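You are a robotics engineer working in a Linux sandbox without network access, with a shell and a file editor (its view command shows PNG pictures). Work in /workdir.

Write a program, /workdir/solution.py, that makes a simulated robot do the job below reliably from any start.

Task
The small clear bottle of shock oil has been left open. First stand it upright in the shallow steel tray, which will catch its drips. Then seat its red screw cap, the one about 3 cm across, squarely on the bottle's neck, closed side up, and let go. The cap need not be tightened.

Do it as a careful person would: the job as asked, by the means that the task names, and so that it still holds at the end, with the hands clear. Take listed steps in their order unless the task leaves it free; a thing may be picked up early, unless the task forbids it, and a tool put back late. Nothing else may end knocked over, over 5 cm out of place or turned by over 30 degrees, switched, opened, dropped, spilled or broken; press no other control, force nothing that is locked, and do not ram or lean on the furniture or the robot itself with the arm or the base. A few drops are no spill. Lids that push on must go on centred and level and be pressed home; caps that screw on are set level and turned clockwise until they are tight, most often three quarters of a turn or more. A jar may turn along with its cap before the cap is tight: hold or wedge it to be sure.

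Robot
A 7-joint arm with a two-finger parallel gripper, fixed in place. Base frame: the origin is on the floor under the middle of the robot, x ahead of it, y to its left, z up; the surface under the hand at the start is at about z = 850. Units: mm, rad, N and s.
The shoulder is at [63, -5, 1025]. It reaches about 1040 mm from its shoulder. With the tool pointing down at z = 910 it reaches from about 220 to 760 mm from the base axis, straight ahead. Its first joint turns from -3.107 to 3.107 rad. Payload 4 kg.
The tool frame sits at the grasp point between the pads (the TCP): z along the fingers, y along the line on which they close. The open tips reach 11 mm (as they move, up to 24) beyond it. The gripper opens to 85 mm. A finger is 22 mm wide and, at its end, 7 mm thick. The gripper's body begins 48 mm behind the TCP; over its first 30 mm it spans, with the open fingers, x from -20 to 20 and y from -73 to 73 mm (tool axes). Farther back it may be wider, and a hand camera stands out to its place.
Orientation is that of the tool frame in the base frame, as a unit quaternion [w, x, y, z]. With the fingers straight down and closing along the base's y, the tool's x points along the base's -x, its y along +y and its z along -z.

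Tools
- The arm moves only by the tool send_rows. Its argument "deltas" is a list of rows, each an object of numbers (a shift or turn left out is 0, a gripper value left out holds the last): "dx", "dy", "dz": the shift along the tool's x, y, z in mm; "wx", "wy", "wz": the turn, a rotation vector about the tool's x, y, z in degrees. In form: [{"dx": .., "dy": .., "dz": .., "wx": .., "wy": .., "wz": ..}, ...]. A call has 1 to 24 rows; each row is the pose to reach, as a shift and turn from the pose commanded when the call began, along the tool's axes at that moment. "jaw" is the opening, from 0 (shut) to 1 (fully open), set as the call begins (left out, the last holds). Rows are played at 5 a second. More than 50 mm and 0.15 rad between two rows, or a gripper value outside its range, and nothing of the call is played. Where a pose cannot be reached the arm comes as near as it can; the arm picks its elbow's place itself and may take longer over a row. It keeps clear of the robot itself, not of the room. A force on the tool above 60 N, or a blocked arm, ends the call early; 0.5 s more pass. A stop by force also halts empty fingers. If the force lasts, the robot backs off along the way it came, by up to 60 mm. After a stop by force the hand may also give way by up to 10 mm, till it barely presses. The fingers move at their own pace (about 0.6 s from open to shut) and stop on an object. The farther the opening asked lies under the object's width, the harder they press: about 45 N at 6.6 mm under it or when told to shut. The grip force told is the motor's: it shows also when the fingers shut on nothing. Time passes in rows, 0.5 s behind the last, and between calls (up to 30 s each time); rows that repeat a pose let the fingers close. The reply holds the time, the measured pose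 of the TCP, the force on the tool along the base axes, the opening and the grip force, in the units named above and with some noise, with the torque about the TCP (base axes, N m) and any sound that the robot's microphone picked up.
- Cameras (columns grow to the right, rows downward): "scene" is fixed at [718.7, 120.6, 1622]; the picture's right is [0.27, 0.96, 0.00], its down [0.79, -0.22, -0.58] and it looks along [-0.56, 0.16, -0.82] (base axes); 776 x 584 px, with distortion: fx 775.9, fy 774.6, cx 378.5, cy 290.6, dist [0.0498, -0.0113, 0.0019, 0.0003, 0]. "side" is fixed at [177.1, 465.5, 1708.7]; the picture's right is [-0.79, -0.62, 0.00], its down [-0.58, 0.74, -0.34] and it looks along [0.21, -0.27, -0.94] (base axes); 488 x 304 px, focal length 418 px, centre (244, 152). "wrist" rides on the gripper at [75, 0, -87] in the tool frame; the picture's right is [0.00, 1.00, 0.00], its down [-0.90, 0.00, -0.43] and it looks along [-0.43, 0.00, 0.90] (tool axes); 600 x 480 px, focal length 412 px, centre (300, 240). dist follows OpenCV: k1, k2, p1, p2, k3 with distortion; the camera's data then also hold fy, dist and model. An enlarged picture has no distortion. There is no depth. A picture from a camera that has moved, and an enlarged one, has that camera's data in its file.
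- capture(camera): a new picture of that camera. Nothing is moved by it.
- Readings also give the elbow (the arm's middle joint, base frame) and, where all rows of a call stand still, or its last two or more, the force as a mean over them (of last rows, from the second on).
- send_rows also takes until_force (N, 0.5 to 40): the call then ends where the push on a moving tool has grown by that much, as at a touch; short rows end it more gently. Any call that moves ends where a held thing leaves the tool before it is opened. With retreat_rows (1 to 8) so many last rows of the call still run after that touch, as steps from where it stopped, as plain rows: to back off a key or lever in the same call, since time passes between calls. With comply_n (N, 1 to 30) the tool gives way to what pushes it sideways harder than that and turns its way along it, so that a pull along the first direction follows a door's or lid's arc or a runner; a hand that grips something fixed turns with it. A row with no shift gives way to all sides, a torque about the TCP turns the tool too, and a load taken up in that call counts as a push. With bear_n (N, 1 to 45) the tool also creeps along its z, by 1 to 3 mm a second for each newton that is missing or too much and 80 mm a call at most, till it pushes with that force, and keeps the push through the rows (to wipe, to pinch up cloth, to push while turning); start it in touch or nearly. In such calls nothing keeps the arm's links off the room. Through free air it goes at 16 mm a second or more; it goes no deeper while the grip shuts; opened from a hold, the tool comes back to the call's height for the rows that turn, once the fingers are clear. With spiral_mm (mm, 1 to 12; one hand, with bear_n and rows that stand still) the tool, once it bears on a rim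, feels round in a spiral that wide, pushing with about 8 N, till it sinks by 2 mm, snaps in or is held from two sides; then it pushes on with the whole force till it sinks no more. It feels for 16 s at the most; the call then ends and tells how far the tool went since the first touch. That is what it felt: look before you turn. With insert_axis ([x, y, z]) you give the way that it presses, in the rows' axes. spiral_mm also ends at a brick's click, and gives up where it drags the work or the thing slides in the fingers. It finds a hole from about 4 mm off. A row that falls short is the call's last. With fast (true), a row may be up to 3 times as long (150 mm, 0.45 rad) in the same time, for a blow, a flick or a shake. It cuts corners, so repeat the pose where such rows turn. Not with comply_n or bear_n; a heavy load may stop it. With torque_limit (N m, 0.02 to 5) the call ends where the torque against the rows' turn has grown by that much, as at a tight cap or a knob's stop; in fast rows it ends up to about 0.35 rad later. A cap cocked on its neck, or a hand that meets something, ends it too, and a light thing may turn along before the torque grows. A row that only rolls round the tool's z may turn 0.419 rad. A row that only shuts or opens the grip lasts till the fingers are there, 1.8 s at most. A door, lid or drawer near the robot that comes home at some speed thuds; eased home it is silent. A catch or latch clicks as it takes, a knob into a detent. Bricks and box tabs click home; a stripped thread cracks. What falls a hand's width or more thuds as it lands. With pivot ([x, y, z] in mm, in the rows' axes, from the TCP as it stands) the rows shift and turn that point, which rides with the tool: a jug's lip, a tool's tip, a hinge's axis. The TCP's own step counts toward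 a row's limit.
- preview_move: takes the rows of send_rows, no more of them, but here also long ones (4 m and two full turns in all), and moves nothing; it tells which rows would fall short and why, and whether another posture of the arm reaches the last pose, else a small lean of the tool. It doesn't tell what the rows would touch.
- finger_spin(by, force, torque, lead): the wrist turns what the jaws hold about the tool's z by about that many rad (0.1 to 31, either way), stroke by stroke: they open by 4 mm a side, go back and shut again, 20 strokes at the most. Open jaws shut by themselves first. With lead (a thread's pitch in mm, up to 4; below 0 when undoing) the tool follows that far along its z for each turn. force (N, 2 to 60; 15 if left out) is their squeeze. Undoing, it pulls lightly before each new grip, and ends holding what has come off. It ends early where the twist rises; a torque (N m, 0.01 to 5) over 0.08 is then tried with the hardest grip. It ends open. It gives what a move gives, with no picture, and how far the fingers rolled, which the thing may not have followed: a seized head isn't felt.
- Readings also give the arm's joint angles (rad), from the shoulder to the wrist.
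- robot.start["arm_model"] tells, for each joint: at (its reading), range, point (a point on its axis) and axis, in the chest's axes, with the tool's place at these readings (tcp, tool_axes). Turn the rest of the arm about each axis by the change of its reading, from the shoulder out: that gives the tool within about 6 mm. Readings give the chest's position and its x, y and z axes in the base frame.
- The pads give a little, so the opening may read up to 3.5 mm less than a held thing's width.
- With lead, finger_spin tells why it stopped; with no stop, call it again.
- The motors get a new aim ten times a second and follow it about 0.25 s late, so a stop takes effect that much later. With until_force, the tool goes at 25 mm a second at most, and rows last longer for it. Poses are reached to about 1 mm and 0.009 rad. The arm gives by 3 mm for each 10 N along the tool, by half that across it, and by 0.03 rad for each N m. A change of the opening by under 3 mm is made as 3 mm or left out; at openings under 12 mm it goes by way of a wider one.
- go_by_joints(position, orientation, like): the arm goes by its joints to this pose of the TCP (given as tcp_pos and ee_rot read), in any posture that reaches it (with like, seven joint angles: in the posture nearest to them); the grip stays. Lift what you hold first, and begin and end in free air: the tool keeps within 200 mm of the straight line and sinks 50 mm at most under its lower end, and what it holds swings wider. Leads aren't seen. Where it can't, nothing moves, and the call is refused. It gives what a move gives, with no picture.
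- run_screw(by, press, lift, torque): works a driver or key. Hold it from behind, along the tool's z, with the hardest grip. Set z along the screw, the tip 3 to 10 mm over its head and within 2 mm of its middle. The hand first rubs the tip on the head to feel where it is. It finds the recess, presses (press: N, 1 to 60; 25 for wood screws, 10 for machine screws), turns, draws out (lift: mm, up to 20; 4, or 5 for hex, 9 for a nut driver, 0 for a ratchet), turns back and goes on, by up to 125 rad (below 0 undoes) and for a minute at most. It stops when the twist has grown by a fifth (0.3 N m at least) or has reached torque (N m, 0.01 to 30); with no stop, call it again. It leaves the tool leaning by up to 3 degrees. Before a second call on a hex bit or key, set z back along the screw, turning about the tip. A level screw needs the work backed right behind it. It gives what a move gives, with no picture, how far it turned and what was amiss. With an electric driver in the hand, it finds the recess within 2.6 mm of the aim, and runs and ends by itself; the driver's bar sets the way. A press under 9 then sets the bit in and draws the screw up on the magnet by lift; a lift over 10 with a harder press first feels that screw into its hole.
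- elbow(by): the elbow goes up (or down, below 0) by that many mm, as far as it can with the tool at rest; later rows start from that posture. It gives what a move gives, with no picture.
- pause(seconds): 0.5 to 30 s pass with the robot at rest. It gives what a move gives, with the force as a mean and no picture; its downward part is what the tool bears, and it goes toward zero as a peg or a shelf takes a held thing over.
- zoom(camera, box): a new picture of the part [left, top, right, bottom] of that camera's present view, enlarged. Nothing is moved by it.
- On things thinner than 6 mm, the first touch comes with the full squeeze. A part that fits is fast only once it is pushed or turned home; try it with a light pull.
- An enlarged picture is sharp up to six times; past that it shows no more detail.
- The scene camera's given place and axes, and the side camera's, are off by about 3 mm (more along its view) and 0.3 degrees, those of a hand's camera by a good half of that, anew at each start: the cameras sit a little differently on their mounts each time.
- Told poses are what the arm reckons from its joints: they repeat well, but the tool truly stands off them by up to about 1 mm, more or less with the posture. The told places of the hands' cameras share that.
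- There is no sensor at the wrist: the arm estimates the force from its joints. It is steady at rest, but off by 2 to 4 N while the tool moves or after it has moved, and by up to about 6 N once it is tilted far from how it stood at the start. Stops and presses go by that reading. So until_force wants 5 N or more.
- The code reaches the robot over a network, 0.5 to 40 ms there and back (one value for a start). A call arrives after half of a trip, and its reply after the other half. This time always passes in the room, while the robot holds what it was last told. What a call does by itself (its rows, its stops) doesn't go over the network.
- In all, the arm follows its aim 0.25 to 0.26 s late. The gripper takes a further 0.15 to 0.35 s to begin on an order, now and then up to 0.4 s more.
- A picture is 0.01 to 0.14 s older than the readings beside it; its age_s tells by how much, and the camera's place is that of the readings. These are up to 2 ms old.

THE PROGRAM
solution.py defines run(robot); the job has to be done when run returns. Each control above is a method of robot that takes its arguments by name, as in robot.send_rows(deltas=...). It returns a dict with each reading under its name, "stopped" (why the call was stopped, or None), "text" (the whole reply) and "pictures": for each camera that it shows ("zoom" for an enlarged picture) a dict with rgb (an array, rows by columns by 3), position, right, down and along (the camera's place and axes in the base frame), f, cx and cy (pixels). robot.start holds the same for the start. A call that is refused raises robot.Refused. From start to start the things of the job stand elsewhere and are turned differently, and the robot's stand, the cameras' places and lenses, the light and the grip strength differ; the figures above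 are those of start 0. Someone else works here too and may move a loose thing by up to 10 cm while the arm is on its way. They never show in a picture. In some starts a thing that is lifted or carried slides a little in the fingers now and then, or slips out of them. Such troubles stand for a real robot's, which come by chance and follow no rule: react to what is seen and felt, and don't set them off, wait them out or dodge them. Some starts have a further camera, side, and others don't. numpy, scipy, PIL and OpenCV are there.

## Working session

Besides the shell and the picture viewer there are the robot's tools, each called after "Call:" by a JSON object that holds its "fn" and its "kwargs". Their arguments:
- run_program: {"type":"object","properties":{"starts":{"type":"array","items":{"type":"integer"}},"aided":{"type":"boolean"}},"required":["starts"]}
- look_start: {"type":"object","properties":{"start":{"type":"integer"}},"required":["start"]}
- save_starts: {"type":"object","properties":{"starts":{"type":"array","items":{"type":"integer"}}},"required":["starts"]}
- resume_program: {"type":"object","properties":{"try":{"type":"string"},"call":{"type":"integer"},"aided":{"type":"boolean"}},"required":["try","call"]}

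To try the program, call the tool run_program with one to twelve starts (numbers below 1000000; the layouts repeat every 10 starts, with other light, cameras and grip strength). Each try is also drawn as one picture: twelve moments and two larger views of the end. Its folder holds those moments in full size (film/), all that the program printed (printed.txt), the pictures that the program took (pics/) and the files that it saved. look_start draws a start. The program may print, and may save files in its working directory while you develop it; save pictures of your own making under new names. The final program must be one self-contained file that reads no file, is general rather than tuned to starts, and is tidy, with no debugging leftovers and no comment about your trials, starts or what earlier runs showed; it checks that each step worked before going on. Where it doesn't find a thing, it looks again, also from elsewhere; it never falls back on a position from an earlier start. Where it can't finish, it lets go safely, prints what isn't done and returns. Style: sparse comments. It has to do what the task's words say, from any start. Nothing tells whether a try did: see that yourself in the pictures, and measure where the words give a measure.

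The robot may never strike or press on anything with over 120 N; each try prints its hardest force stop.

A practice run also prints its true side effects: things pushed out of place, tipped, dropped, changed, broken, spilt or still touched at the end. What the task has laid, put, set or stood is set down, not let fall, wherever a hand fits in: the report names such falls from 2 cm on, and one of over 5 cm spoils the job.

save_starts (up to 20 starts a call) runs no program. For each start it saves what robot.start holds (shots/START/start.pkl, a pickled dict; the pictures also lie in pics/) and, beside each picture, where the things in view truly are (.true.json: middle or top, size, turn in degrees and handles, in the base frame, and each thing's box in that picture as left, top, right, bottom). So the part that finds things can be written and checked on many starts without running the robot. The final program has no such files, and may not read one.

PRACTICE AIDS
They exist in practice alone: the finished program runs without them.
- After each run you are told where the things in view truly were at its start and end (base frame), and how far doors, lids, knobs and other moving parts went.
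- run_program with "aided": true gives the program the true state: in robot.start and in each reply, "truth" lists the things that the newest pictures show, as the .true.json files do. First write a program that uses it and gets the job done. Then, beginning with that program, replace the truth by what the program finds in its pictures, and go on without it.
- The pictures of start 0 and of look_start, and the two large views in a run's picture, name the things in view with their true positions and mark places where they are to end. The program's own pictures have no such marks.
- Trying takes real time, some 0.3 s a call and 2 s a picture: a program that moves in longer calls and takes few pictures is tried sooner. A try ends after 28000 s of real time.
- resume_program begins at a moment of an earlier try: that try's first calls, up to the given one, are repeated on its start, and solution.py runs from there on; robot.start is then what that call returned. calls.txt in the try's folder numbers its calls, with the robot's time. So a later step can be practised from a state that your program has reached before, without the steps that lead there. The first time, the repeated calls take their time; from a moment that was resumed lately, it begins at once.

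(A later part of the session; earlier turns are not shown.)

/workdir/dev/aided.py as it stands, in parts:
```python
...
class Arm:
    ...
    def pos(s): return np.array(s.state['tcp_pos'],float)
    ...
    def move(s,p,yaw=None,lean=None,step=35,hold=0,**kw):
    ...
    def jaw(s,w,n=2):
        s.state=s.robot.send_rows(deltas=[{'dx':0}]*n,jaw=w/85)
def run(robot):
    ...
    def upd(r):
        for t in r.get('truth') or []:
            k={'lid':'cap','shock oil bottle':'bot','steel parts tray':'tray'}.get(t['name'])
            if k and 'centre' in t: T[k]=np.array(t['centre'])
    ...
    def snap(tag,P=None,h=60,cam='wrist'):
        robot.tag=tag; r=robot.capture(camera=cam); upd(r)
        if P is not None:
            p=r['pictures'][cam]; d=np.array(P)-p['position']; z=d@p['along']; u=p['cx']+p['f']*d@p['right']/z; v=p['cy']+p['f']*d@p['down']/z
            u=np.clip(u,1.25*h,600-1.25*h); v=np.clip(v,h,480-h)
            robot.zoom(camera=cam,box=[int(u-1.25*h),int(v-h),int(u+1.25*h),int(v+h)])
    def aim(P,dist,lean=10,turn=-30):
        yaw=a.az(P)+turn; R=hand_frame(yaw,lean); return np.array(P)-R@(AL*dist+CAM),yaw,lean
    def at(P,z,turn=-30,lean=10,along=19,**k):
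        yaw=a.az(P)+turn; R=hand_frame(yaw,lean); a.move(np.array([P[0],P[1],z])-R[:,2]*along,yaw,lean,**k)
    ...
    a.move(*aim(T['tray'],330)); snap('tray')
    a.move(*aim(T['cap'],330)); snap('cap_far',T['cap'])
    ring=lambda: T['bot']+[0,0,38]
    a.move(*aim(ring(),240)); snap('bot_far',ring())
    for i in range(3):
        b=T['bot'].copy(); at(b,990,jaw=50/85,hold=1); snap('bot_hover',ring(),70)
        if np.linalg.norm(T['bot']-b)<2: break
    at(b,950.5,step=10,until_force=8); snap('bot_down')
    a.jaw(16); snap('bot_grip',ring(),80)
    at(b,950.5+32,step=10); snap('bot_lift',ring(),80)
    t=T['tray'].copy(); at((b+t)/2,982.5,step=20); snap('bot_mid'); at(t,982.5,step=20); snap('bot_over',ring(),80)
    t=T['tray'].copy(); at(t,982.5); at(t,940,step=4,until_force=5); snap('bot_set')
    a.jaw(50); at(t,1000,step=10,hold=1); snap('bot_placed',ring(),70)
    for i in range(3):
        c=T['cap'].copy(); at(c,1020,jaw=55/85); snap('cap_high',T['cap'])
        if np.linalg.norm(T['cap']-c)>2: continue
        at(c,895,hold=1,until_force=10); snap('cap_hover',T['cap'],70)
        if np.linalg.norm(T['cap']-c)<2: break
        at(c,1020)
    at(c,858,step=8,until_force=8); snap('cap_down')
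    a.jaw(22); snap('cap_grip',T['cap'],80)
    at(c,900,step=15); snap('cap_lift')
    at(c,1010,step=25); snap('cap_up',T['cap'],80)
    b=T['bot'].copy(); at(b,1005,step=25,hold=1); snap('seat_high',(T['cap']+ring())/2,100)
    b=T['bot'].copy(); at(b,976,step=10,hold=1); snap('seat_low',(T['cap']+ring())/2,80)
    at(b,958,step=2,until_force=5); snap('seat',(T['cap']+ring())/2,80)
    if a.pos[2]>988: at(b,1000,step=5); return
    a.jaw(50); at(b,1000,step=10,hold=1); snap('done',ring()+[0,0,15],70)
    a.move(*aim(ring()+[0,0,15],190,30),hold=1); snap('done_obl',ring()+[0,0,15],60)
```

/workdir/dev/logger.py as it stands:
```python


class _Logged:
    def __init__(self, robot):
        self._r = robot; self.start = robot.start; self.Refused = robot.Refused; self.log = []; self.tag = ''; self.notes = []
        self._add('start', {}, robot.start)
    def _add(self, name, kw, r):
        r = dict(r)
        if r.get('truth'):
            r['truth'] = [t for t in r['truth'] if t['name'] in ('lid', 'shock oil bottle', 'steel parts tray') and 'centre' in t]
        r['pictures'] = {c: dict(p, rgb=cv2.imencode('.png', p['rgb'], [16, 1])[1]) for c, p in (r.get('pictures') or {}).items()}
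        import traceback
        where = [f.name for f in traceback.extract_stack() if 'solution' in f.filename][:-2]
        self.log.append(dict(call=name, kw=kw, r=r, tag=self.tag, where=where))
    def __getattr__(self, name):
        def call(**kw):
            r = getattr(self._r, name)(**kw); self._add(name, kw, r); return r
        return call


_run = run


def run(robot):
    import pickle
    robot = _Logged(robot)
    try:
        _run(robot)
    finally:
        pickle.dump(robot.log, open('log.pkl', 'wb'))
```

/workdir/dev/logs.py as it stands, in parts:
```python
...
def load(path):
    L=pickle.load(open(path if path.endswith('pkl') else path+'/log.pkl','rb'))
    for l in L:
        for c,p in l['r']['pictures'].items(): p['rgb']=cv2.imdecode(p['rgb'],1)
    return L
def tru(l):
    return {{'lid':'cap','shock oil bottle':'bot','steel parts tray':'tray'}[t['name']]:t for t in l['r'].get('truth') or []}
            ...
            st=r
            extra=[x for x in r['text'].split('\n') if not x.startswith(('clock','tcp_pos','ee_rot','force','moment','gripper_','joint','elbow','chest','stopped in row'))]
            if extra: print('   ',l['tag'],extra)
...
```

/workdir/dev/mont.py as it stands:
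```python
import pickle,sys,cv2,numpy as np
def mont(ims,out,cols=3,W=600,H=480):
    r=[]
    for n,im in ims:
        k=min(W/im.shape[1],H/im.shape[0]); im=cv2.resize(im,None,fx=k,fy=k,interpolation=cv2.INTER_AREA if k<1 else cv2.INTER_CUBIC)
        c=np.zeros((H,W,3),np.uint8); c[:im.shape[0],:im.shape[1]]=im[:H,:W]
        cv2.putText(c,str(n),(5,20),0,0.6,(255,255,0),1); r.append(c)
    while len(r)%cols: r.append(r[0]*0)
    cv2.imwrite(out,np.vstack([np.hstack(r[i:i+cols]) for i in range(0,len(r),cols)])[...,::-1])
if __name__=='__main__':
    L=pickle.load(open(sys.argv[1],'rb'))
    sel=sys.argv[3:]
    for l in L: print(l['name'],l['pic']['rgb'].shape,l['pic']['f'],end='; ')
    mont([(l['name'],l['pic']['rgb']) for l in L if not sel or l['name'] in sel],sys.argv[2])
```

```bash
cd /workdir; python3 dev/logs.py runs/009_*; python3 - <<'E'
import sys; sys.path.insert(0,'dev')
from logs import *
from mont import mont
L=load('runs/009_start2')
ims=[]
for i,l in enumerate(L):
    if l['tag'] in('cap_down','cap_grip','cap_lift','cap_up'):
        r=l['r']
        print(i,l['call'],l['tag'],r.get('clock'),r.get('tcp_pos'),r.get('gripper_width'),r.get('gripper_force'),r.get('stopped'),tru(l).get('cap'))
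        if l['call']=='capture': ims.append((l['tag'],r['pictures']['wrist']['rgb']))
mont(ims,'dev/a.png',4,450,360)
E
```

```text
== runs/009_start1
    bot_down ['mean force: [0.1, -0.13, 0.14]']
    bot_set ['mean force: [0.68, -0.08, -0.13]']
    cap_down ['mean force: [0.99, 0.69, 1.93]']
    seat 46.4  seat: [475.0, 489.0, 973.0] [476.0, 490.0, 909.0]
== runs/009_start2
     ['mean force: [0.01, 0.01, -0.01]']
    bot_down ['mean force: [-2.04, -0.58, 1.3]']
    bot_set ['mean force: [0.22, 1.59, 0.88]']
    cap_down ['mean force: [0.75, 1.59, 2.29]']
    cap_up ['heard: thud']
    seat_high 43.4  SLIDE cap rel -18.1->-185.3 [388. 198. 841. 112.] w21.9
    seat_high ['heard: thud, thud']
    seat_low 47.5  SLIDE cap rel -185.3->-986.7 [1285.  518.    8.  180.] w21.9
    seat 52.8  MOVED bot [363. 447. 908.   0.]->[353. 450. 910.  11.] SLIDE cap rel -986.7->-968.5 [1285.  518.    8.  180.] w21.9 seat: [1285.0, 518.0, 8.0] [353.0, 450.0, 910.0]
    seat ['mean force: [-0.21, 0.6, 1.74]']
    done 56.0  MOVED bot [353. 450. 910.  11.]->[366. 447. 908.   0.]
== runs/009_start3
     ['mean force: [0.19, -0.19, -0.2]']
    bot_down ['mean force: [-0.03, 2.03, 1.13]']
    bot_set ['mean force: [-0.48, -0.7, 0.24]']
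    cap_down ['mean force: [-2.31, 1.03, 0.34]']
    seat 63.0  seat: [526.0, 469.0, 964.0] [526.0, 469.0, 909.0]
    seat ['mean force: [-0.28, 1.57, 0.33]']
== runs/009_start6
    bot_down ['mean force: [0.04, -0.6, 1.25]']
    bot_set ['mean force: [0.86, 0.4, -0.2]']
    cap_down ['mean force: [0.56, -1.08, -0.47]']
    seat 51.0  seat: [493.0, 508.0, 964.0] [492.0, 508.0, 909.0]
    seat ['mean force: [0.08, -0.62, 0.21]']
43 capture cap_down None None None None None {'name': 'lid', 'centre': [490.0, 207.0, 858.0], 'size': [28.0, 28.0, 16.0], 'yaw': -45.0, 'tilt': 0, 'foot_top_z': [850.0, 866.0]}
44 send_rows cap_down 38.9 [488.2, 208.0, 876.0] 27.5 25.8 None {'name': 'lid', 'centre': [490.0, 208.0, 858.0], 'size': [28.0, 28.0, 16.0], 'yaw': -45.0, 'tilt': 0, 'foot_top_z': [850.0, 866.0]}
45 capture cap_grip None None None None None {'name': 'lid', 'centre': [490.0, 208.0, 858.0], 'size': [28.0, 28.0, 16.0], 'yaw': -45.0, 'tilt': 0, 'foot_top_z': [850.0, 866.0]}
46 zoom cap_grip None None None None None {'name': 'lid', 'centre': [490.0, 208.0, 858.0], 'size': [28.0, 28.0, 16.0], 'yaw': -45.0, 'tilt': 0, 'foot_top_z': [850.0, 866.0]}
47 send_rows cap_grip 40.1 [486.6, 208.1, 918.6] 27.5 26.1 None {'name': 'lid', 'centre': [489.0, 208.0, 901.0], 'size': [28.0, 28.0, 16.0], 'yaw': -45.0, 'tilt': 0, 'foot_top_z': [893.0, 909.0]}
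48 capture cap_lift None None None None None {'name': 'lid', 'centre': [489.0, 208.0, 901.0], 'size': [28.0, 28.0, 16.0], 'yaw': -45.0, 'tilt': 0, 'foot_top_z': [893.0, 909.0]}
49 send_rows cap_lift 41.8 [486.3, 207.1, 1029.1] 27.5 25.8 None {'name': 'lid', 'centre': [489.0, 207.0, 1011.0], 'size': [28.0, 28.0, 16.0], 'yaw': -45.0, 'tilt': 0, 'foot_top_z': [1003.0, 1019.0]}
50 capture cap_up None None None None None {'name': 'lid', 'centre': [489.0, 207.0, 1011.0], 'size': [28.0, 28.0, 16.0], 'yaw': -45.0, 'tilt': 0, 'foot_top_z': [1003.0, 1019.0]}
51 zoom cap_up None None None None None {'name': 'lid', 'centre': [489.0, 207.0, 1011.0], 'size': [28.0, 28.0, 16.0], 'yaw': -45.0, 'tilt': 0, 'foot_top_z': [1003.0, 1019.0]}
52 send_rows cap_up 43.4 [428.9, 314.1, 1026.3] 21.9 0.0 stopped in row 6: the held thing left the tool; the commanded pose is now the measured one {'name': 'lid', 'centre': [388.0, 207.0, 860.0], 'size': [28.0, 28.0, 16.0], 'yaw': 22.0, 'tilt': 130, 'foot_top_z': [843.0, 878.0]}
```

View /workdir/dev/a.png

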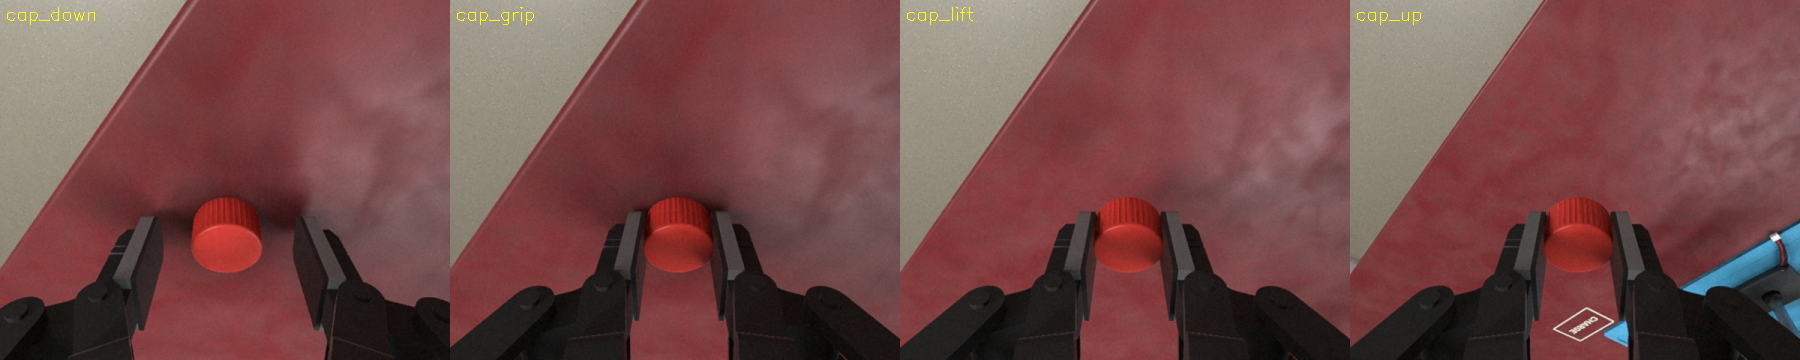

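```bash
cd /workdir; python3 - <<'E'
s=open('dev/aided.py').read()
old=s[s.index("    a.jaw(22); snap('cap_grip'"):s.index("    b=T['bot'].copy(); at(b,976")]
new='''    a.jaw(24); snap('cap_grip',T['cap'],80)
    def lost(w,k):
        if a.state['gripper_width']<w:
            for i in range(3): a.state=robot.pause(seconds=0.5); upd(a.state); print('LOST',k,T[k])
            a.move(a.p+[0,0,max(0,1060-a.p[2])],jaw=1.0); snap('lost'); snap('lost',cam='scene')
            a.move(*aim(T[k],240)); snap('lost2',T[k]); return True
    at(c,875,step=10); snap('cap_lift')
    if lost(25.5,'cap'): return
    b=T['bot'].copy(); u=(c-b)[:2]; u/=np.linalg.norm(u); v=b[:2]+u*110
    at(v,875,step=20)
    if lost(25.5,'cap'): return
    at(v,990,step=25); snap('cap_up',T['cap'],80)
    if lost(25.5,'cap'): return
    b=T['bot'].copy(); at(b,990,step=20,hold=1); snap('seat_high',(T['cap']+ring())/2,100)
    if lost(25.5,'cap'): return
'''
s=s.replace(old,new).replace("    a.jaw(16); snap('bot_grip'","    a.jaw(18); snap('bot_grip'").replace("    t=T['tray'].copy(); at(t,982.5); at","    if a.state['gripper_width']<20: print('LOST bottle',T['bot']); a.move(a.p+[0,0,60],jaw=1.0); snap('lost'); return\n    t=T['tray'].copy(); at(t,982.5); at")
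s=s.replace("    if a.pos[2]>988: at(b,1000,step=5); return\n","    if lost(25.5,'cap'): return\n    if a.pos[2]>988: at(b,1000,step=5); return\n")
open('dev/aided.py','w').write(s)
s=open('dev/logs.py').read()
s=s.replace("'chest','stopped in row'","'chest','stopped in row','mean force'")
open('dev/logs.py','w').write(s)
E
cat dev/aided.py dev/logger.py > solution.py
```

```text
(no output)
```

Call:
{"fn": "run_program", "kwargs": {"starts": [2,4,5,7,8,9,10,11,12,13], "aided": true}}

```text
start 2: the program ran to its end; ended at 50 s after 62 calls; force stops 0; side effects: oil bottle/cap is still touched; picture: runs/010_start2/film.png
truly, at the start (base frame, mm): shock oil bottle middle [571.0, 392.0, 906.0], turned 38.0 degrees; steel parts tray top [363.0, 448.0, 852.0], turned -45.0 degrees; lid middle [490.0, 207.0, 858.0], turned -45.0 degrees; steel parts tray middle [363.0, 448.0, 860.0], turned -45.0 degrees
truly, at the end (base frame, mm): shock oil bottle middle [363.0, 447.0, 908.0], turned 56.0 degrees; steel parts tray top [363.0, 448.0, 852.0], turned -45.0 degrees; lid middle [361.0, 447.0, 1001.0], turned -15.0 degrees; steel parts tray middle [363.0, 448.0, 860.0], turned -45.0 degrees; front right wheel middle [679.0, 425.0, 966.0], turned to -0.0 degrees (shut 0.0, open 360.0); light kit lead middle [692.0, 430.0, 859.0], turned -45.0 degrees; cream pack balance plug middle [729.0, 481.0, 988.0], turned 10.0 degrees; radio power switch middle [478.0, 803.0, 892.0], slid to 0.0 (shut 0.0, open 10.0); steering stick middle [537.0, 798.0, 913.0], turned to -0.0 degrees (shut 0.0, open 25.0); front left wheel middle [751.0, 353.0, 938.0], turned to -0.0 degrees (shut 0.0, open 360.0); crawler chassis middle [773.0, 448.0,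 967.0], turned -45.0 degrees; radio transmitter middle [504.0, 830.0, 869.0], turned -45.0 degrees; cleaning brush middle [268.0, 834.0, 867.0], turned 35.0 degrees; work stand middle [771.0, 442.0, 905.0], turned -45.0 degrees; throttle stick middle [472.0, 863.0, 913.0], turned to 0.0 degrees (shut 0.0, open 25.0)
truly, parts that move: front right wheel turns from 0 (shut) to 360 (open) degrees: -0 at the start, -0 to -0 on the way, -0 at the end; steering tie rod turns from 0 (shut) to 30 (open) degrees: -0 at the start, -0 to -0 on the way, -0 at the end; front left wheel turns from 0 (shut) to 360 (open) degrees: -0 at the start, -0 to -0 on the way, -0 at the end; rear right wheel turns from 0 (shut) to 360 (open) degrees: -0 at the start, -0 to -0 on the way, -0 at the end; rear axle turns from 0 (shut) to 11 (open) degrees: 9 at the start, 9 to 9 on the way, 9 at the end; charger mode key slides from 0 (shut) to 1 (open) mm: -0 at the start, -0 to -0 on the way, -0 at the end; steering stick turns from 0 (shut) to 25 (open) degrees: -0 at the start, -0 to -0 on the way, -0 at the end; radio power switch slides from 0 (shut) to 10 (open) mm: 0 at the start, 0 to 0 on the way, 0 at the end

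start 4: the program ran to its end; ended at 51 s after 68 calls; force stops 0; side effects: none; picture: runs/010_start4/film.png
truly, at the start (base frame, mm): shock oil bottle middle [452.0, 245.0, 906.0], turned -107.0 degrees; steel parts tray top [343.0, 357.0, 852.0], turned -45.0 degrees; lid middle [470.0, 117.0, 858.0], turned -45.0 degrees; steel parts tray middle [343.0, 357.0, 860.0], turned -45.0 degrees; front right wheel middle [679.0, 354.0, 966.0], turned to -0.0 degrees (shut 0.0, open 360.0)
truly, at the end (base frame, mm): shock oil bottle middle [343.0, 355.0, 908.0], turned -87.0 degrees; steel parts tray top [343.0, 357.0, 852.0], turned -45.0 degrees; lid middle [343.0, 355.0, 963.0], turned -5.0 degrees; steel parts tray middle [343.0, 357.0, 860.0], turned -45.0 degrees; front right wheel middle [679.0, 354.0, 966.0], turned to -0.0 degrees (shut 0.0, open 360.0); steering tie rod middle [706.0, 306.0, 957.0], turned to -0.0 degrees (shut 0.0, open 30.0); light kit lead middle [692.0, 359.0, 859.0], turned -45.0 degrees; cream pack balance plug middle [730.0, 410.0, 988.0], turned 10.0 degrees; battery strap middle [738.0, 429.0, 1003.0], turned to 180.0 degrees (shut 0.0, open 180.0)
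truly, parts that move: front right wheel turns from 0 (shut) to 360 (open) degrees: -0 at the start, -0 to -0 on the way, -0 at the end; steering tie rod turns from 0 (shut) to 30 (open) degrees: -0 at the start, -0 to -0 on the way, -0 at the end; front left wheel turns from 0 (shut) to 360 (open) degrees: -0 at the start, -0 to -0 on the way, -0 at the end; battery strap turns from 0 (shut) to 180 (open) degrees: 180 at the start, 180 to 180 on the way, 180 at the end; rear right wheel turns from 0 (shut) to 360 (open) degrees: -0 at the start, -0 to -0 on the way, -0 at the end; steering stick turns from 0 (shut) to 25 (open) degrees: -0 at the start, -0 to -0 on the way, -0 at the end

start 5: the program ran to its end; ended at 55 s after 68 calls; force stops 0; side effects: none; picture: runs/010_start5/film.png
truly, at the start (base frame, mm): shock oil bottle middle [544.0, 460.0, 906.0], turned 108.0 degrees; steel parts tray top [379.0, 393.0, 852.0], turned -45.0 degrees; lid middle [506.0, 153.0, 858.0], turned -45.0 degrees; steel parts tray middle [379.0, 393.0, 860.0], turned -45.0 degrees
truly, at the end (base frame, mm): shock oil bottle middle [381.0, 391.0, 908.0], turned 119.0 degrees; steel parts tray top [379.0, 393.0, 852.0], turned -45.0 degrees; lid middle [381.0, 391.0, 963.0], turned -6.0 degrees; steel parts tray middle [379.0, 393.0, 860.0], turned -45.0 degrees; front right wheel middle [714.0, 390.0, 966.0], turned to -0.0 degrees (shut 0.0, open 360.0); light kit lead middle [727.0, 395.0, 859.0], turned -45.0 degrees; cream pack balance plug middle [765.0, 446.0, 988.0], turned 10.0 degrees; battery strap middle [773.0, 465.0, 1003.0], turned to 180.0 degrees (shut 0.0, open 180.0); balance wire middle [780.0, 437.0, 996.0]
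truly, parts that move: front right wheel turns from 0 (shut) to 360 (open) degrees: -0 at the start, -0 to -0 on the way, -0 at the end; front left wheel turns from 0 (shut) to 360 (open) degrees: -0 at the start, -0 to -0 on the way, -0 at the end; battery strap turns from 0 (shut) to 180 (open) degrees: 180 at the start, 180 to 180 on the way, 180 at the end; steering stick turns from 0 (shut) to 25 (open) degrees: -0 at the start, -0 to -0 on the way, -0 at the end; throttle stick turns from 0 (shut) to 25 (open) degrees: 0 at the start, 0 to 0 on the way, 0 at the end; rear right wheel turns from 0 (shut) to 360 (open) degrees: -0 at the start, -0 to -0 on the way, -0 at the end; charger mode key slides from 0 (shut) to 1 (open) mm: -0 at the start, -0 to -0 on the way, -0 at the end; charger minus key slides from 0 (shut) to 1 (open) mm: -0 at the start, -0 to -0 on the way, -0 at the end
STOP seat_low None [0.4 0.1 4.5]
STOP seat None [-0.7 -0.5 -3.9]

start 7: the program ran to its end; ended at 54 s after 68 calls; force stops 0; side effects: none; picture: runs/010_start7/film.png
truly, at the start (base frame, mm): shock oil bottle middle [489.0, 439.0, 906.0], turned 14.0 degrees; steel parts tray top [367.0, 381.0, 852.0], turned -45.0 degrees; lid middle [494.0, 141.0, 858.0], turned -45.0 degrees; steel parts tray middle [367.0, 381.0, 860.0], turned -45.0 degrees; front right wheel middle [714.0, 390.0, 966.0], turned to -0.0 degrees (shut 0.0, open 360.0); steering tie rod middle [741.0, 342.0, 957.0], turned to -0.0 degrees (shut 0.0, open 30.0); steering servo arm middle [747.0, 346.0, 962.0], turned to 0.0 degrees (shut 0.0, open 30.0); front left wheel middle [787.0, 317.0, 938.0], turned to -0.0 degrees (shut 0.0, open 360.0); battery strap middle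 [773.0, 465.0, 1003.0], turned to 180.0 degrees (shut 0.0, open 180.0); light kit lead middle [727.0, 395.0, 859.0], turned -45.0 degrees; cream pack plug middle [776.0, 483.0, 1009.0], turned 142.0 degrees; pack wire middle [791.0, 460.0, 1002.0]; crawler chassis middle [809.0, 412.0, 967.0], turned -45.0 degrees; battery pack middle [819.0, 422.0, 989.0], turned -45.0 degrees; work stand middle [806.0, 407.0, 905.0], turned -45.0 degrees
truly, at the end (base frame, mm): shock oil bottle middle [367.0, 382.0, 908.0], turned 19.0 degrees; steel parts tray top [367.0, 381.0, 852.0], turned -45.0 degrees; lid middle [367.0, 382.0, 963.0], turned -11.0 degrees; steel parts tray middle [367.0, 381.0, 860.0], turned -45.0 degrees; front right wheel middle [714.0, 390.0, 966.0], turned to -0.0 degrees (shut 0.0, open 360.0); light kit lead middle [727.0, 395.0, 859.0], turned -45.0 degrees
truly, parts that move: front right wheel turns from 0 (shut) to 360 (open) degrees: -0 at the start, -0 to -0 on the way, -0 at the end; steering tie rod turns from 0 (shut) to 30 (open) degrees: -0 at the start, -0 to -0 on the way, -0 at the end; steering servo arm turns from 0 (shut) to 30 (open) degrees: 0 at the start, 0 to 0 on the way, 0 at the end; front left wheel turns from 0 (shut) to 360 (open) degrees: -0 at the start, -0 to -0 on the way, -0 at the end; battery strap turns from 0 (shut) to 180 (open) degrees: 180 at the start, 180 to 180 on the way, 180 at the end; rear right wheel turns from 0 (shut) to 360 (open) degrees: -0 at the start, -0 to -0 on the way, -0 at the end; charger mode key slides from 0 (shut) to 1 (open) mm: -0 at the start, -0 to -0 on the way, -0 at the end; charger minus key slides from 0 (shut) to 1 (open) mm: -0 at the start, -0 to -0 on the way,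 -0 at the end

start 8: the program ran to its end; ended at 47 s after 58 calls; force stops 0; side effects: none; picture: runs/010_start8/film.png
truly, at the start (base frame, mm): shock oil bottle middle [443.0, 236.0, 906.0], turned 140.0 degrees; steel parts tray top [336.0, 421.0, 852.0], turned -45.0 degrees; lid middle [463.0, 180.0, 858.0], turned -45.0 degrees; steel parts tray middle [336.0, 421.0, 860.0], turned -45.0 degrees
truly, at the end (base frame, mm): shock oil bottle middle [336.0, 421.0, 908.0], turned 162.0 degrees; steel parts tray top [336.0, 421.0, 852.0], turned -45.0 degrees; lid middle [454.0, 214.0, 858.0], turned -47.0 degrees; steel parts tray middle [336.0, 421.0, 860.0], turned -45.0 degrees; front right wheel middle [644.0, 390.0, 966.0], turned to -0.0 degrees (shut 0.0, open 360.0); steering tie rod middle [670.0, 342.0, 957.0], turned to -0.0 degrees (shut 0.0, open 30.0); right steering knuckle middle [651.0, 382.0, 963.0], turned to 0.0 degrees (shut 0.0, open 28.0); steering servo arm middle [676.0, 346.0, 962.0], turned to 0.0 degrees (shut 0.0, open 30.0); light kit lead middle [656.0, 395.0, 859.0], turned -45.0 degrees; front left wheel middle [716.0, 317.0, 938.0], turned to -0.0 degrees (shut 0.0, open 360.0); battery strap middle [703.0, 465.0, 1003.0], turned to 180.0 degrees (shut 0.0, open 180.0); crawler chassis middle [738.0, 412.0, 967.0], turned -45.0 degrees; motor lead middle [763.0, 287.0, 856.0], turned -45.0 degrees; work stand middle [736.0, 407.0, 905.0], turned -45.0 degrees; battery pack middle [749.0, 422.0, 989.0], turned -45.0 degrees; charge lead socket middle [798.0, 255.0, 857.0], turned 94.0 degrees
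truly, parts that move: front right wheel turns from 0 (shut) to 360 (open) degrees: -0 at the start, -0 to -0 on the way, -0 at the end; right steering knuckle turns from 0 (shut) to 28 (open) degrees: 0 at the start, 0 to 0 on the way, 0 at the end; steering tie rod turns from 0 (shut) to 30 (open) degrees: -0 at the start, -0 to -0 on the way, -0 at the end; steering servo arm turns from 0 (shut) to 30 (open) degrees: 0 at the start, 0 to 0 on the way, 0 at the end; front left wheel turns from 0 (shut) to 360 (open) degrees: -0 at the start, -0 to -0 on the way, -0 at the end; battery strap turns from 0 (shut) to 180 (open) degrees: 180 at the start, 180 to 180 on the way, 180 at the end; steering stick turns from 0 (shut) to 25 (open) degrees: -0 at the start, -0 to -0 on the way, -0 at the end
STOP cap_lift stopped in row 5: the held thing left the tool; the commanded pose is now the measured one [ 37.6 -72.2  -0.1]
LOST cap [454. 214. 858.]
LOST cap [454. 214. 858.]
LOST cap [454. 214. 858.]
STOP lost None [-6.3  4.2  0.1]

start 9: the program ran to its end; ended at 55 s after 68 calls; force stops 0; side effects: none; picture: runs/010_start9/film.png
truly, at the start (base frame, mm): shock oil bottle middle [457.0, 327.0, 906.0], turned 62.0 degrees; steel parts tray top [436.0, 520.0, 852.0], turned -45.0 degrees; lid middle [563.0, 280.0, 858.0], turned -45.0 degrees; front right wheel middle [644.0, 390.0, 966.0], turned to -0.0 degrees (shut 0.0, open 360.0); right steering knuckle middle [651.0, 382.0, 963.0], turned to 0.0 degrees (shut 0.0, open 28.0); steering tie rod middle [670.0, 342.0, 957.0], turned to -0.0 degrees (shut 0.0, open 30.0); steel parts tray middle [436.0, 520.0, 860.0], turned -45.0 degrees; steering servo arm middle [677.0, 346.0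, 962.0], turned to 0.0 degrees (shut 0.0, open 30.0); front left wheel middle [716.0, 317.0, 938.0], turned to -0.0 degrees (shut 0.0, open 360.0); light kit lead middle [657.0, 395.0, 859.0], turned -45.0 degrees; cream pack balance plug middle [694.0, 446.0, 988.0], turned 10.0 degrees; balance wire middle [708.0, 440.0, 995.0]; balance wire middle [709.0, 437.0, 996.0]; balance wire middle [711.0, 440.0, 996.0]; battery strap middle [703.0, 465.0, 1003.0], turned to 180.0 degrees (shut 0.0, open 180.0); cream pack plug middle [705.0, 482.0, 1009.0], turned 141.0 degrees
truly, at the end (base frame, mm): shock oil bottle middle [434.0, 520.0, 908.0], turned 73.0 degrees; steel parts tray top [436.0, 520.0, 852.0], turned -45.0 degrees; lid middle [434.0, 520.0, 963.0], turned -24.0 degrees; steel parts tray middle [436.0, 520.0, 860.0], turned -45.0 degrees; front right wheel middle [644.0, 390.0, 966.0], turned to -0.0 degrees (shut 0.0, open 360.0); right steering knuckle middle [651.0, 382.0, 963.0], turned to 0.0 degrees (shut 0.0, open 28.0); radio power switch middle [443.0, 768.0, 892.0], slid to 0.0 (shut 0.0, open 10.0); steering stick middle [502.0, 762.0, 913.0], turned to -0.0 degrees (shut 0.0, open 25.0); cream pack balance plug middle [694.0, 446.0, 988.0], turned 10.0 degrees; battery strap middle [703.0, 465.0, 1003.0], turned to 180.0 degrees (shut 0.0, open 180.0); cream pack plug middle [705.0, 482.0, 1009.0], turned 141.0 degrees; balance wire middle [708.0, 440.0, 995.0]; balance wire middle [709.0, 437.0, 996.0]; balance wire middle [711.0, 440.0, 996.0]; steering tie rod middle [670.0, 342.0, 957.0], turned to -0.0 degrees (shut 0.0, open 30.0); light kit lead middle [657.0, 395.0, 859.0], turned -45.0 degrees
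truly, parts that move: front right wheel turns from 0 (shut) to 360 (open) degrees: -0 at the start, -0 to -0 on the way, -0 at the end; right steering knuckle turns from 0 (shut) to 28 (open) degrees: 0 at the start, 0 to 0 on the way, 0 at the end; steering tie rod turns from 0 (shut) to 30 (open) degrees: -0 at the start, -0 to -0 on the way, -0 at the end; steering servo arm turns from 0 (shut) to 30 (open) degrees: 0 at the start, 0 to 0 on the way, 0 at the end; front left wheel turns from 0 (shut) to 360 (open) degrees: -0 at the start, -0 to -0 on the way, -0 at the end; battery strap turns from 0 (shut) to 180 (open) degrees: 180 at the start, 180 to 180 on the way, 180 at the end; radio power switch slides from 0 (shut) to 10 (open) mm: 0 at the start, 0 to 0 on the way, 0 at the end; steering stick turns from 0 (shut) to 25 (open) degrees: -0 at the start, -0 to -0 on the way, -0 at the end

start 10: the program ran to its end; ended at 54 s after 68 calls; force stops 0; side effects: none; picture: runs/010_start10/film.png
truly, at the start (base frame, mm): shock oil bottle middle [455.0, 391.0, 906.0], turned -8.0 degrees; steel parts tray top [314.0, 399.0, 852.0], turned -45.0 degrees; lid middle [441.0, 159.0, 858.0], turned -45.0 degrees
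truly, at the end (base frame, mm): shock oil bottle middle [316.0, 399.0, 908.0], turned 8.0 degrees; steel parts tray top [314.0, 399.0, 852.0], turned -45.0 degrees; lid middle [316.0, 399.0, 963.0], turned -10.0 degrees; steel parts tray middle [314.0, 399.0, 860.0], turned -45.0 degrees; front right wheel middle [644.0, 390.0, 966.0], turned to -0.0 degrees (shut 0.0, open 360.0); steering tie rod middle [670.0, 342.0, 957.0], turned to -0.0 degrees (shut 0.0, open 30.0); light kit lead middle [656.0, 395.0, 859.0], turned -45.0 degrees; cream pack balance plug middle [694.0, 446.0, 988.0], turned 10.0 degrees; battery strap middle [703.0, 465.0, 1003.0], turned to 180.0 degrees (shut 0.0, open 180.0); balance wire middle [707.0, 440.0, 995.0]; balance wire middle [709.0, 437.0, 996.0]; balance wire middle [711.0, 441.0, 996.0]; cream pack plug middle [705.0, 483.0, 1009.0], turned 142.0 degrees; left steering knuckle middle [709.0, 325.0, 941.0], turned to 0.0 degrees (shut 0.0, open 28.0); radio power switch middle [442.0, 768.0, 892.0], slid to 0.0 (shut 0.0, open 10.0)
truly, parts that move: front right wheel turns from 0 (shut) to 360 (open) degrees: -0 at the start, -0 to -0 on the way, -0 at the end; steering tie rod turns from 0 (shut) to 30 (open) degrees: -0 at the start, -0 to -0 on the way, -0 at the end; front left wheel turns from 0 (shut) to 360 (open) degrees: -0 at the start, -0 to -0 on the way, -0 at the end; battery strap turns from 0 (shut) to 180 (open) degrees: 180 at the start, 180 to 180 on the way, 180 at the end; radio power switch slides from 0 (shut) to 10 (open) mm: 0 at the start, 0 to 0 on the way, 0 at the end; left steering knuckle turns from 0 (shut) to 28 (open) degrees: 0 at the start, 0 to 0 on the way, 0 at the end

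start 11: the program ran to its end; ended at 49 s after 62 calls; force stops 0; side effects: oil bottle/cap is still touched; picture: runs/010_start11/film.png
truly, at the start (base frame, mm): shock oil bottle middle [501.0, 364.0, 906.0], turned -175.0 degrees; steel parts tray top [475.0, 490.0, 852.0], turned -45.0 degrees; lid middle [602.0, 249.0, 858.0], turned -45.0 degrees
truly, at the end (base frame, mm): shock oil bottle middle [475.0, 490.0, 908.0], turned -165.0 degrees; steel parts tray top [475.0, 490.0, 852.0], turned -45.0 degrees; lid middle [475.0, 488.0, 1001.0], turned -20.0 degrees; steel parts tray middle [475.0, 490.0, 860.0], turned -45.0 degrees; front right wheel middle [714.0, 390.0, 966.0], turned to -0.0 degrees (shut 0.0, open 360.0); right steering knuckle middle [722.0, 382.0, 963.0], turned to 0.0 degrees (shut 0.0, open 28.0); cream pack balance plug middle [765.0, 446.0, 988.0], turned 10.0 degrees; battery strap middle [773.0, 465.0, 1003.0], turned to 180.0 degrees (shut 0.0, open 180.0); radio power switch middle [513.0, 768.0, 892.0], slid to 0.0 (shut 0.0, open 10.0); steering stick middle [572.0, 762.0, 913.0], turned to -0.0 degrees (shut 0.0, open 25.0); steering tie rod middle [741.0, 342.0, 957.0], turned to -0.0 degrees (shut 0.0, open 30.0); light kit lead middle [727.0, 395.0, 859.0], turned -45.0 degrees; steering servo arm middle [747.0, 346.0, 962.0], turned to 0.0 degrees (shut 0.0, open 30.0); radio transmitter middle [540.0, 795.0, 869.0], turned -45.0 degrees; large battery pack middle [727.0, 673.0, 863.0], turned 163.0 degrees; crawler chassis middle [809.0, 412.0, 967.0], turned -45.0 degrees
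truly, parts that move: front right wheel turns from 0 (shut) to 360 (open) degrees: -0 at the start, -0 to -0 on the way, -0 at the end; right steering knuckle turns from 0 (shut) to 28 (open) degrees: 0 at the start, 0 to 0 on the way, 0 at the end; steering tie rod turns from 0 (shut) to 30 (open) degrees: -0 at the start, -0 to -0 on the way, -0 at the end; steering servo arm turns from 0 (shut) to 30 (open) degrees: 0 at the start, 0 to 0 on the way, 0 at the end; battery strap turns from 0 (shut) to 180 (open) degrees: 180 at the start, 180 to 180 on the way, 180 at the end; radio power switch slides from 0 (shut) to 10 (open) mm: 0 at the start, 0 to 0 on the way, 0 at the end; steering stick turns from 0 (shut) to 25 (open) degrees: -0 at the start, -0 to -0 on the way, -0 at the end; throttle stick turns from 0 (shut) to 25 (open) degrees: 0 at the start, 0 to 0 on the way, 0 at the end

start 12: the program ran to its end; ended at 54 s after 68 calls; force stops 0; side effects: none; picture: runs/010_start12/film.png
truly, at the start (base frame, mm): shock oil bottle middle [571.0, 392.0, 906.0], turned 38.0 degrees; steel parts tray top [363.0, 448.0, 852.0], turned -45.0 degrees; lid middle [490.0, 207.0, 858.0], turned -45.0 degrees
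truly, at the end (base frame, mm): shock oil bottle middle [365.0, 447.0, 908.0], turned 56.0 degrees; steel parts tray top [363.0, 448.0, 852.0], turned -45.0 degrees; lid middle [365.0, 447.0, 963.0], turned -15.0 degrees; steel parts tray middle [363.0, 448.0, 860.0], turned -45.0 degrees; front right wheel middle [679.0, 425.0, 966.0], turned to -0.0 degrees (shut 0.0, open 360.0); steering tie rod middle [706.0, 377.0, 957.0], turned to -0.0 degrees (shut 0.0, open 30.0); light kit lead middle [692.0, 430.0, 859.0], turned -45.0 degrees; cream pack balance plug middle [729.0, 481.0, 988.0], turned 10.0 degrees; battery strap middle [738.0, 500.0, 1003.0], turned to 180.0 degrees (shut 0.0, open 180.0); balance wire middle [743.0, 475.0, 995.0]; balance wire middle [745.0, 472.0, 996.0]; balance wire middle [746.0, 476.0, 996.0]; cream pack plug middle [740.0, 518.0, 1009.0], turned 142.0 degrees; radio power switch middle [478.0, 803.0, 892.0], slid to 0.0 (shut 0.0, open 10.0); left steering knuckle middle [744.0, 360.0, 941.0], turned to 0.0 degrees (shut 0.0, open 28.0); pack wire middle [756.0, 495.0, 1002.0]
truly, parts that move: front right wheel turns from 0 (shut) to 360 (open) degrees: -0 at the start, -0 to -0 on the way, -0 at the end; steering tie rod turns from 0 (shut) to 30 (open) degrees: -0 at the start, -0 to -0 on the way, -0 at the end; battery strap turns from 0 (shut) to 180 (open) degrees: 180 at the start, 180 to 180 on the way, 180 at the end; front left wheel turns from 0 (shut) to 360 (open) degrees: -0 at the start, -0 to -0 on the way, -0 at the end; radio power switch slides from 0 (shut) to 10 (open) mm: 0 at the start, 0 to 0 on the way, 0 at the end; left steering knuckle turns from 0 (shut) to 28 (open) degrees: 0 at the start, 0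 to 0 on the way, 0 at the end

start 13: the program ran to its end; ended at 54 s after 68 calls; force stops 0; side effects: none; picture: runs/010_start13/film.png
truly, at the start (base frame, mm): shock oil bottle middle [633.0, 120.0, 906.0], turned -132.0 degrees; steel parts tray top [527.0, 470.0, 852.0], turned -45.0 degrees; lid middle [654.0, 230.0, 858.0], turned -45.0 degrees
truly, at the end (base frame, mm): shock oil bottle middle [526.0, 471.0, 908.0], turned -98.0 degrees; steel parts tray top [527.0, 470.0, 852.0], turned -45.0 degrees; lid middle [526.0, 471.0, 963.0], turned -21.0 degrees; steel parts tray middle [527.0, 470.0, 860.0], turned -45.0 degrees; front right wheel middle [750.0, 354.0, 966.0], turned to -0.0 degrees (shut 0.0, open 360.0); right steering knuckle middle [757.0, 347.0, 963.0], turned to 0.0 degrees (shut 0.0, open 28.0); radio power switch middle [548.0, 733.0, 892.0], slid to 0.0 (shut 0.0, open 10.0); steering stick middle [608.0, 727.0, 913.0], turned to -0.0 degrees (shut 0.0, open 25.0); battery strap middle [809.0, 430.0, 1003.0], turned to 180.0 degrees (shut 0.0, open 180.0); cream pack plug middle [811.0, 447.0, 1009.0], turned 142.0 degrees; radio transmitter middle [575.0, 759.0, 869.0], turned -45.0 degrees; steering tie rod middle [776.0, 307.0, 957.0], turned to -0.0 degrees (shut 0.0, open 30.0); light kit lead middle [763.0, 360.0, 859.0], turned -45.0 degrees; steering servo arm middle [783.0, 311.0, 962.0], turned to 0.0 degrees (shut 0.0, open 30.0); pack wire middle [827.0, 424.0, 1002.0]; pack wire middle [830.0, 427.0, 1003.0]
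truly, parts that move: front right wheel turns from 0 (shut) to 360 (open) degrees: -0 at the start, -0 to -0 on the way, -0 at the end; right steering knuckle turns from 0 (shut) to 28 (open) degrees: 0 at the start, 0 to 0 on the way, 0 at the end; steering tie rod turns from 0 (shut) to 30 (open) degrees: -0 at the start, -0 to -0 on the way, -0 at the end; steering servo arm turns from 0 (shut) to 30 (open) degrees: 0 at the start, 0 to 0 on the way, 0 at the end; battery strap turns from 0 (shut) to 180 (open) degrees: 180 at the start, 180 to 180 on the way, 180 at the end; radio power switch slides from 0 (shut) to 10 (open) mm: 0 at the start, 0 to 0 on the way, 0 at the end; steering stick turns from 0 (shut) to 25 (open) degrees: -0 at the start, -0 to -0 on the way, -0 at the end; throttle stick turns from 0 (shut) to 25 (open) degrees: 0 at the start, 0 to 0 on the way, 0 at the end
```

```bash
cd /workdir; python3 dev/logs.py runs/010_*
```

```text
== runs/010_start10
    seat 49.8  seat: [316.0, 399.0, 964.0] [316.0, 399.0, 909.0]
== runs/010_start11
    seat 46.9  seat: [475.0, 490.0, 973.0] [475.0, 490.0, 909.0]
== runs/010_start12
    seat 49.9  seat: [364.0, 447.0, 964.0] [364.0, 447.0, 909.0]
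== runs/010_start13
    seat 49.6  seat: [526.0, 471.0, 964.0] [526.0, 471.0, 909.0]
== runs/010_start2
    seat 48.5  seat: [363.0, 447.0, 972.0] [363.0, 447.0, 908.0]
== runs/010_start4
    seat 46.8  seat: [343.0, 355.0, 964.0] [343.0, 355.0, 909.0]
== runs/010_start5
    seat 50.0  seat: [381.0, 392.0, 963.0] [381.0, 392.0, 908.0]
== runs/010_start7
    seat 49.3  seat: [367.0, 382.0, 964.0] [367.0, 382.0, 909.0]
== runs/010_start8
    lost 45.9  MOVED cap [463. 180. 875.   0.]->[454. 214. 858.   0.]
== runs/010_start9
    seat 50.9  seat: [435.0, 520.0, 964.0] [434.0, 520.0, 909.0]
```

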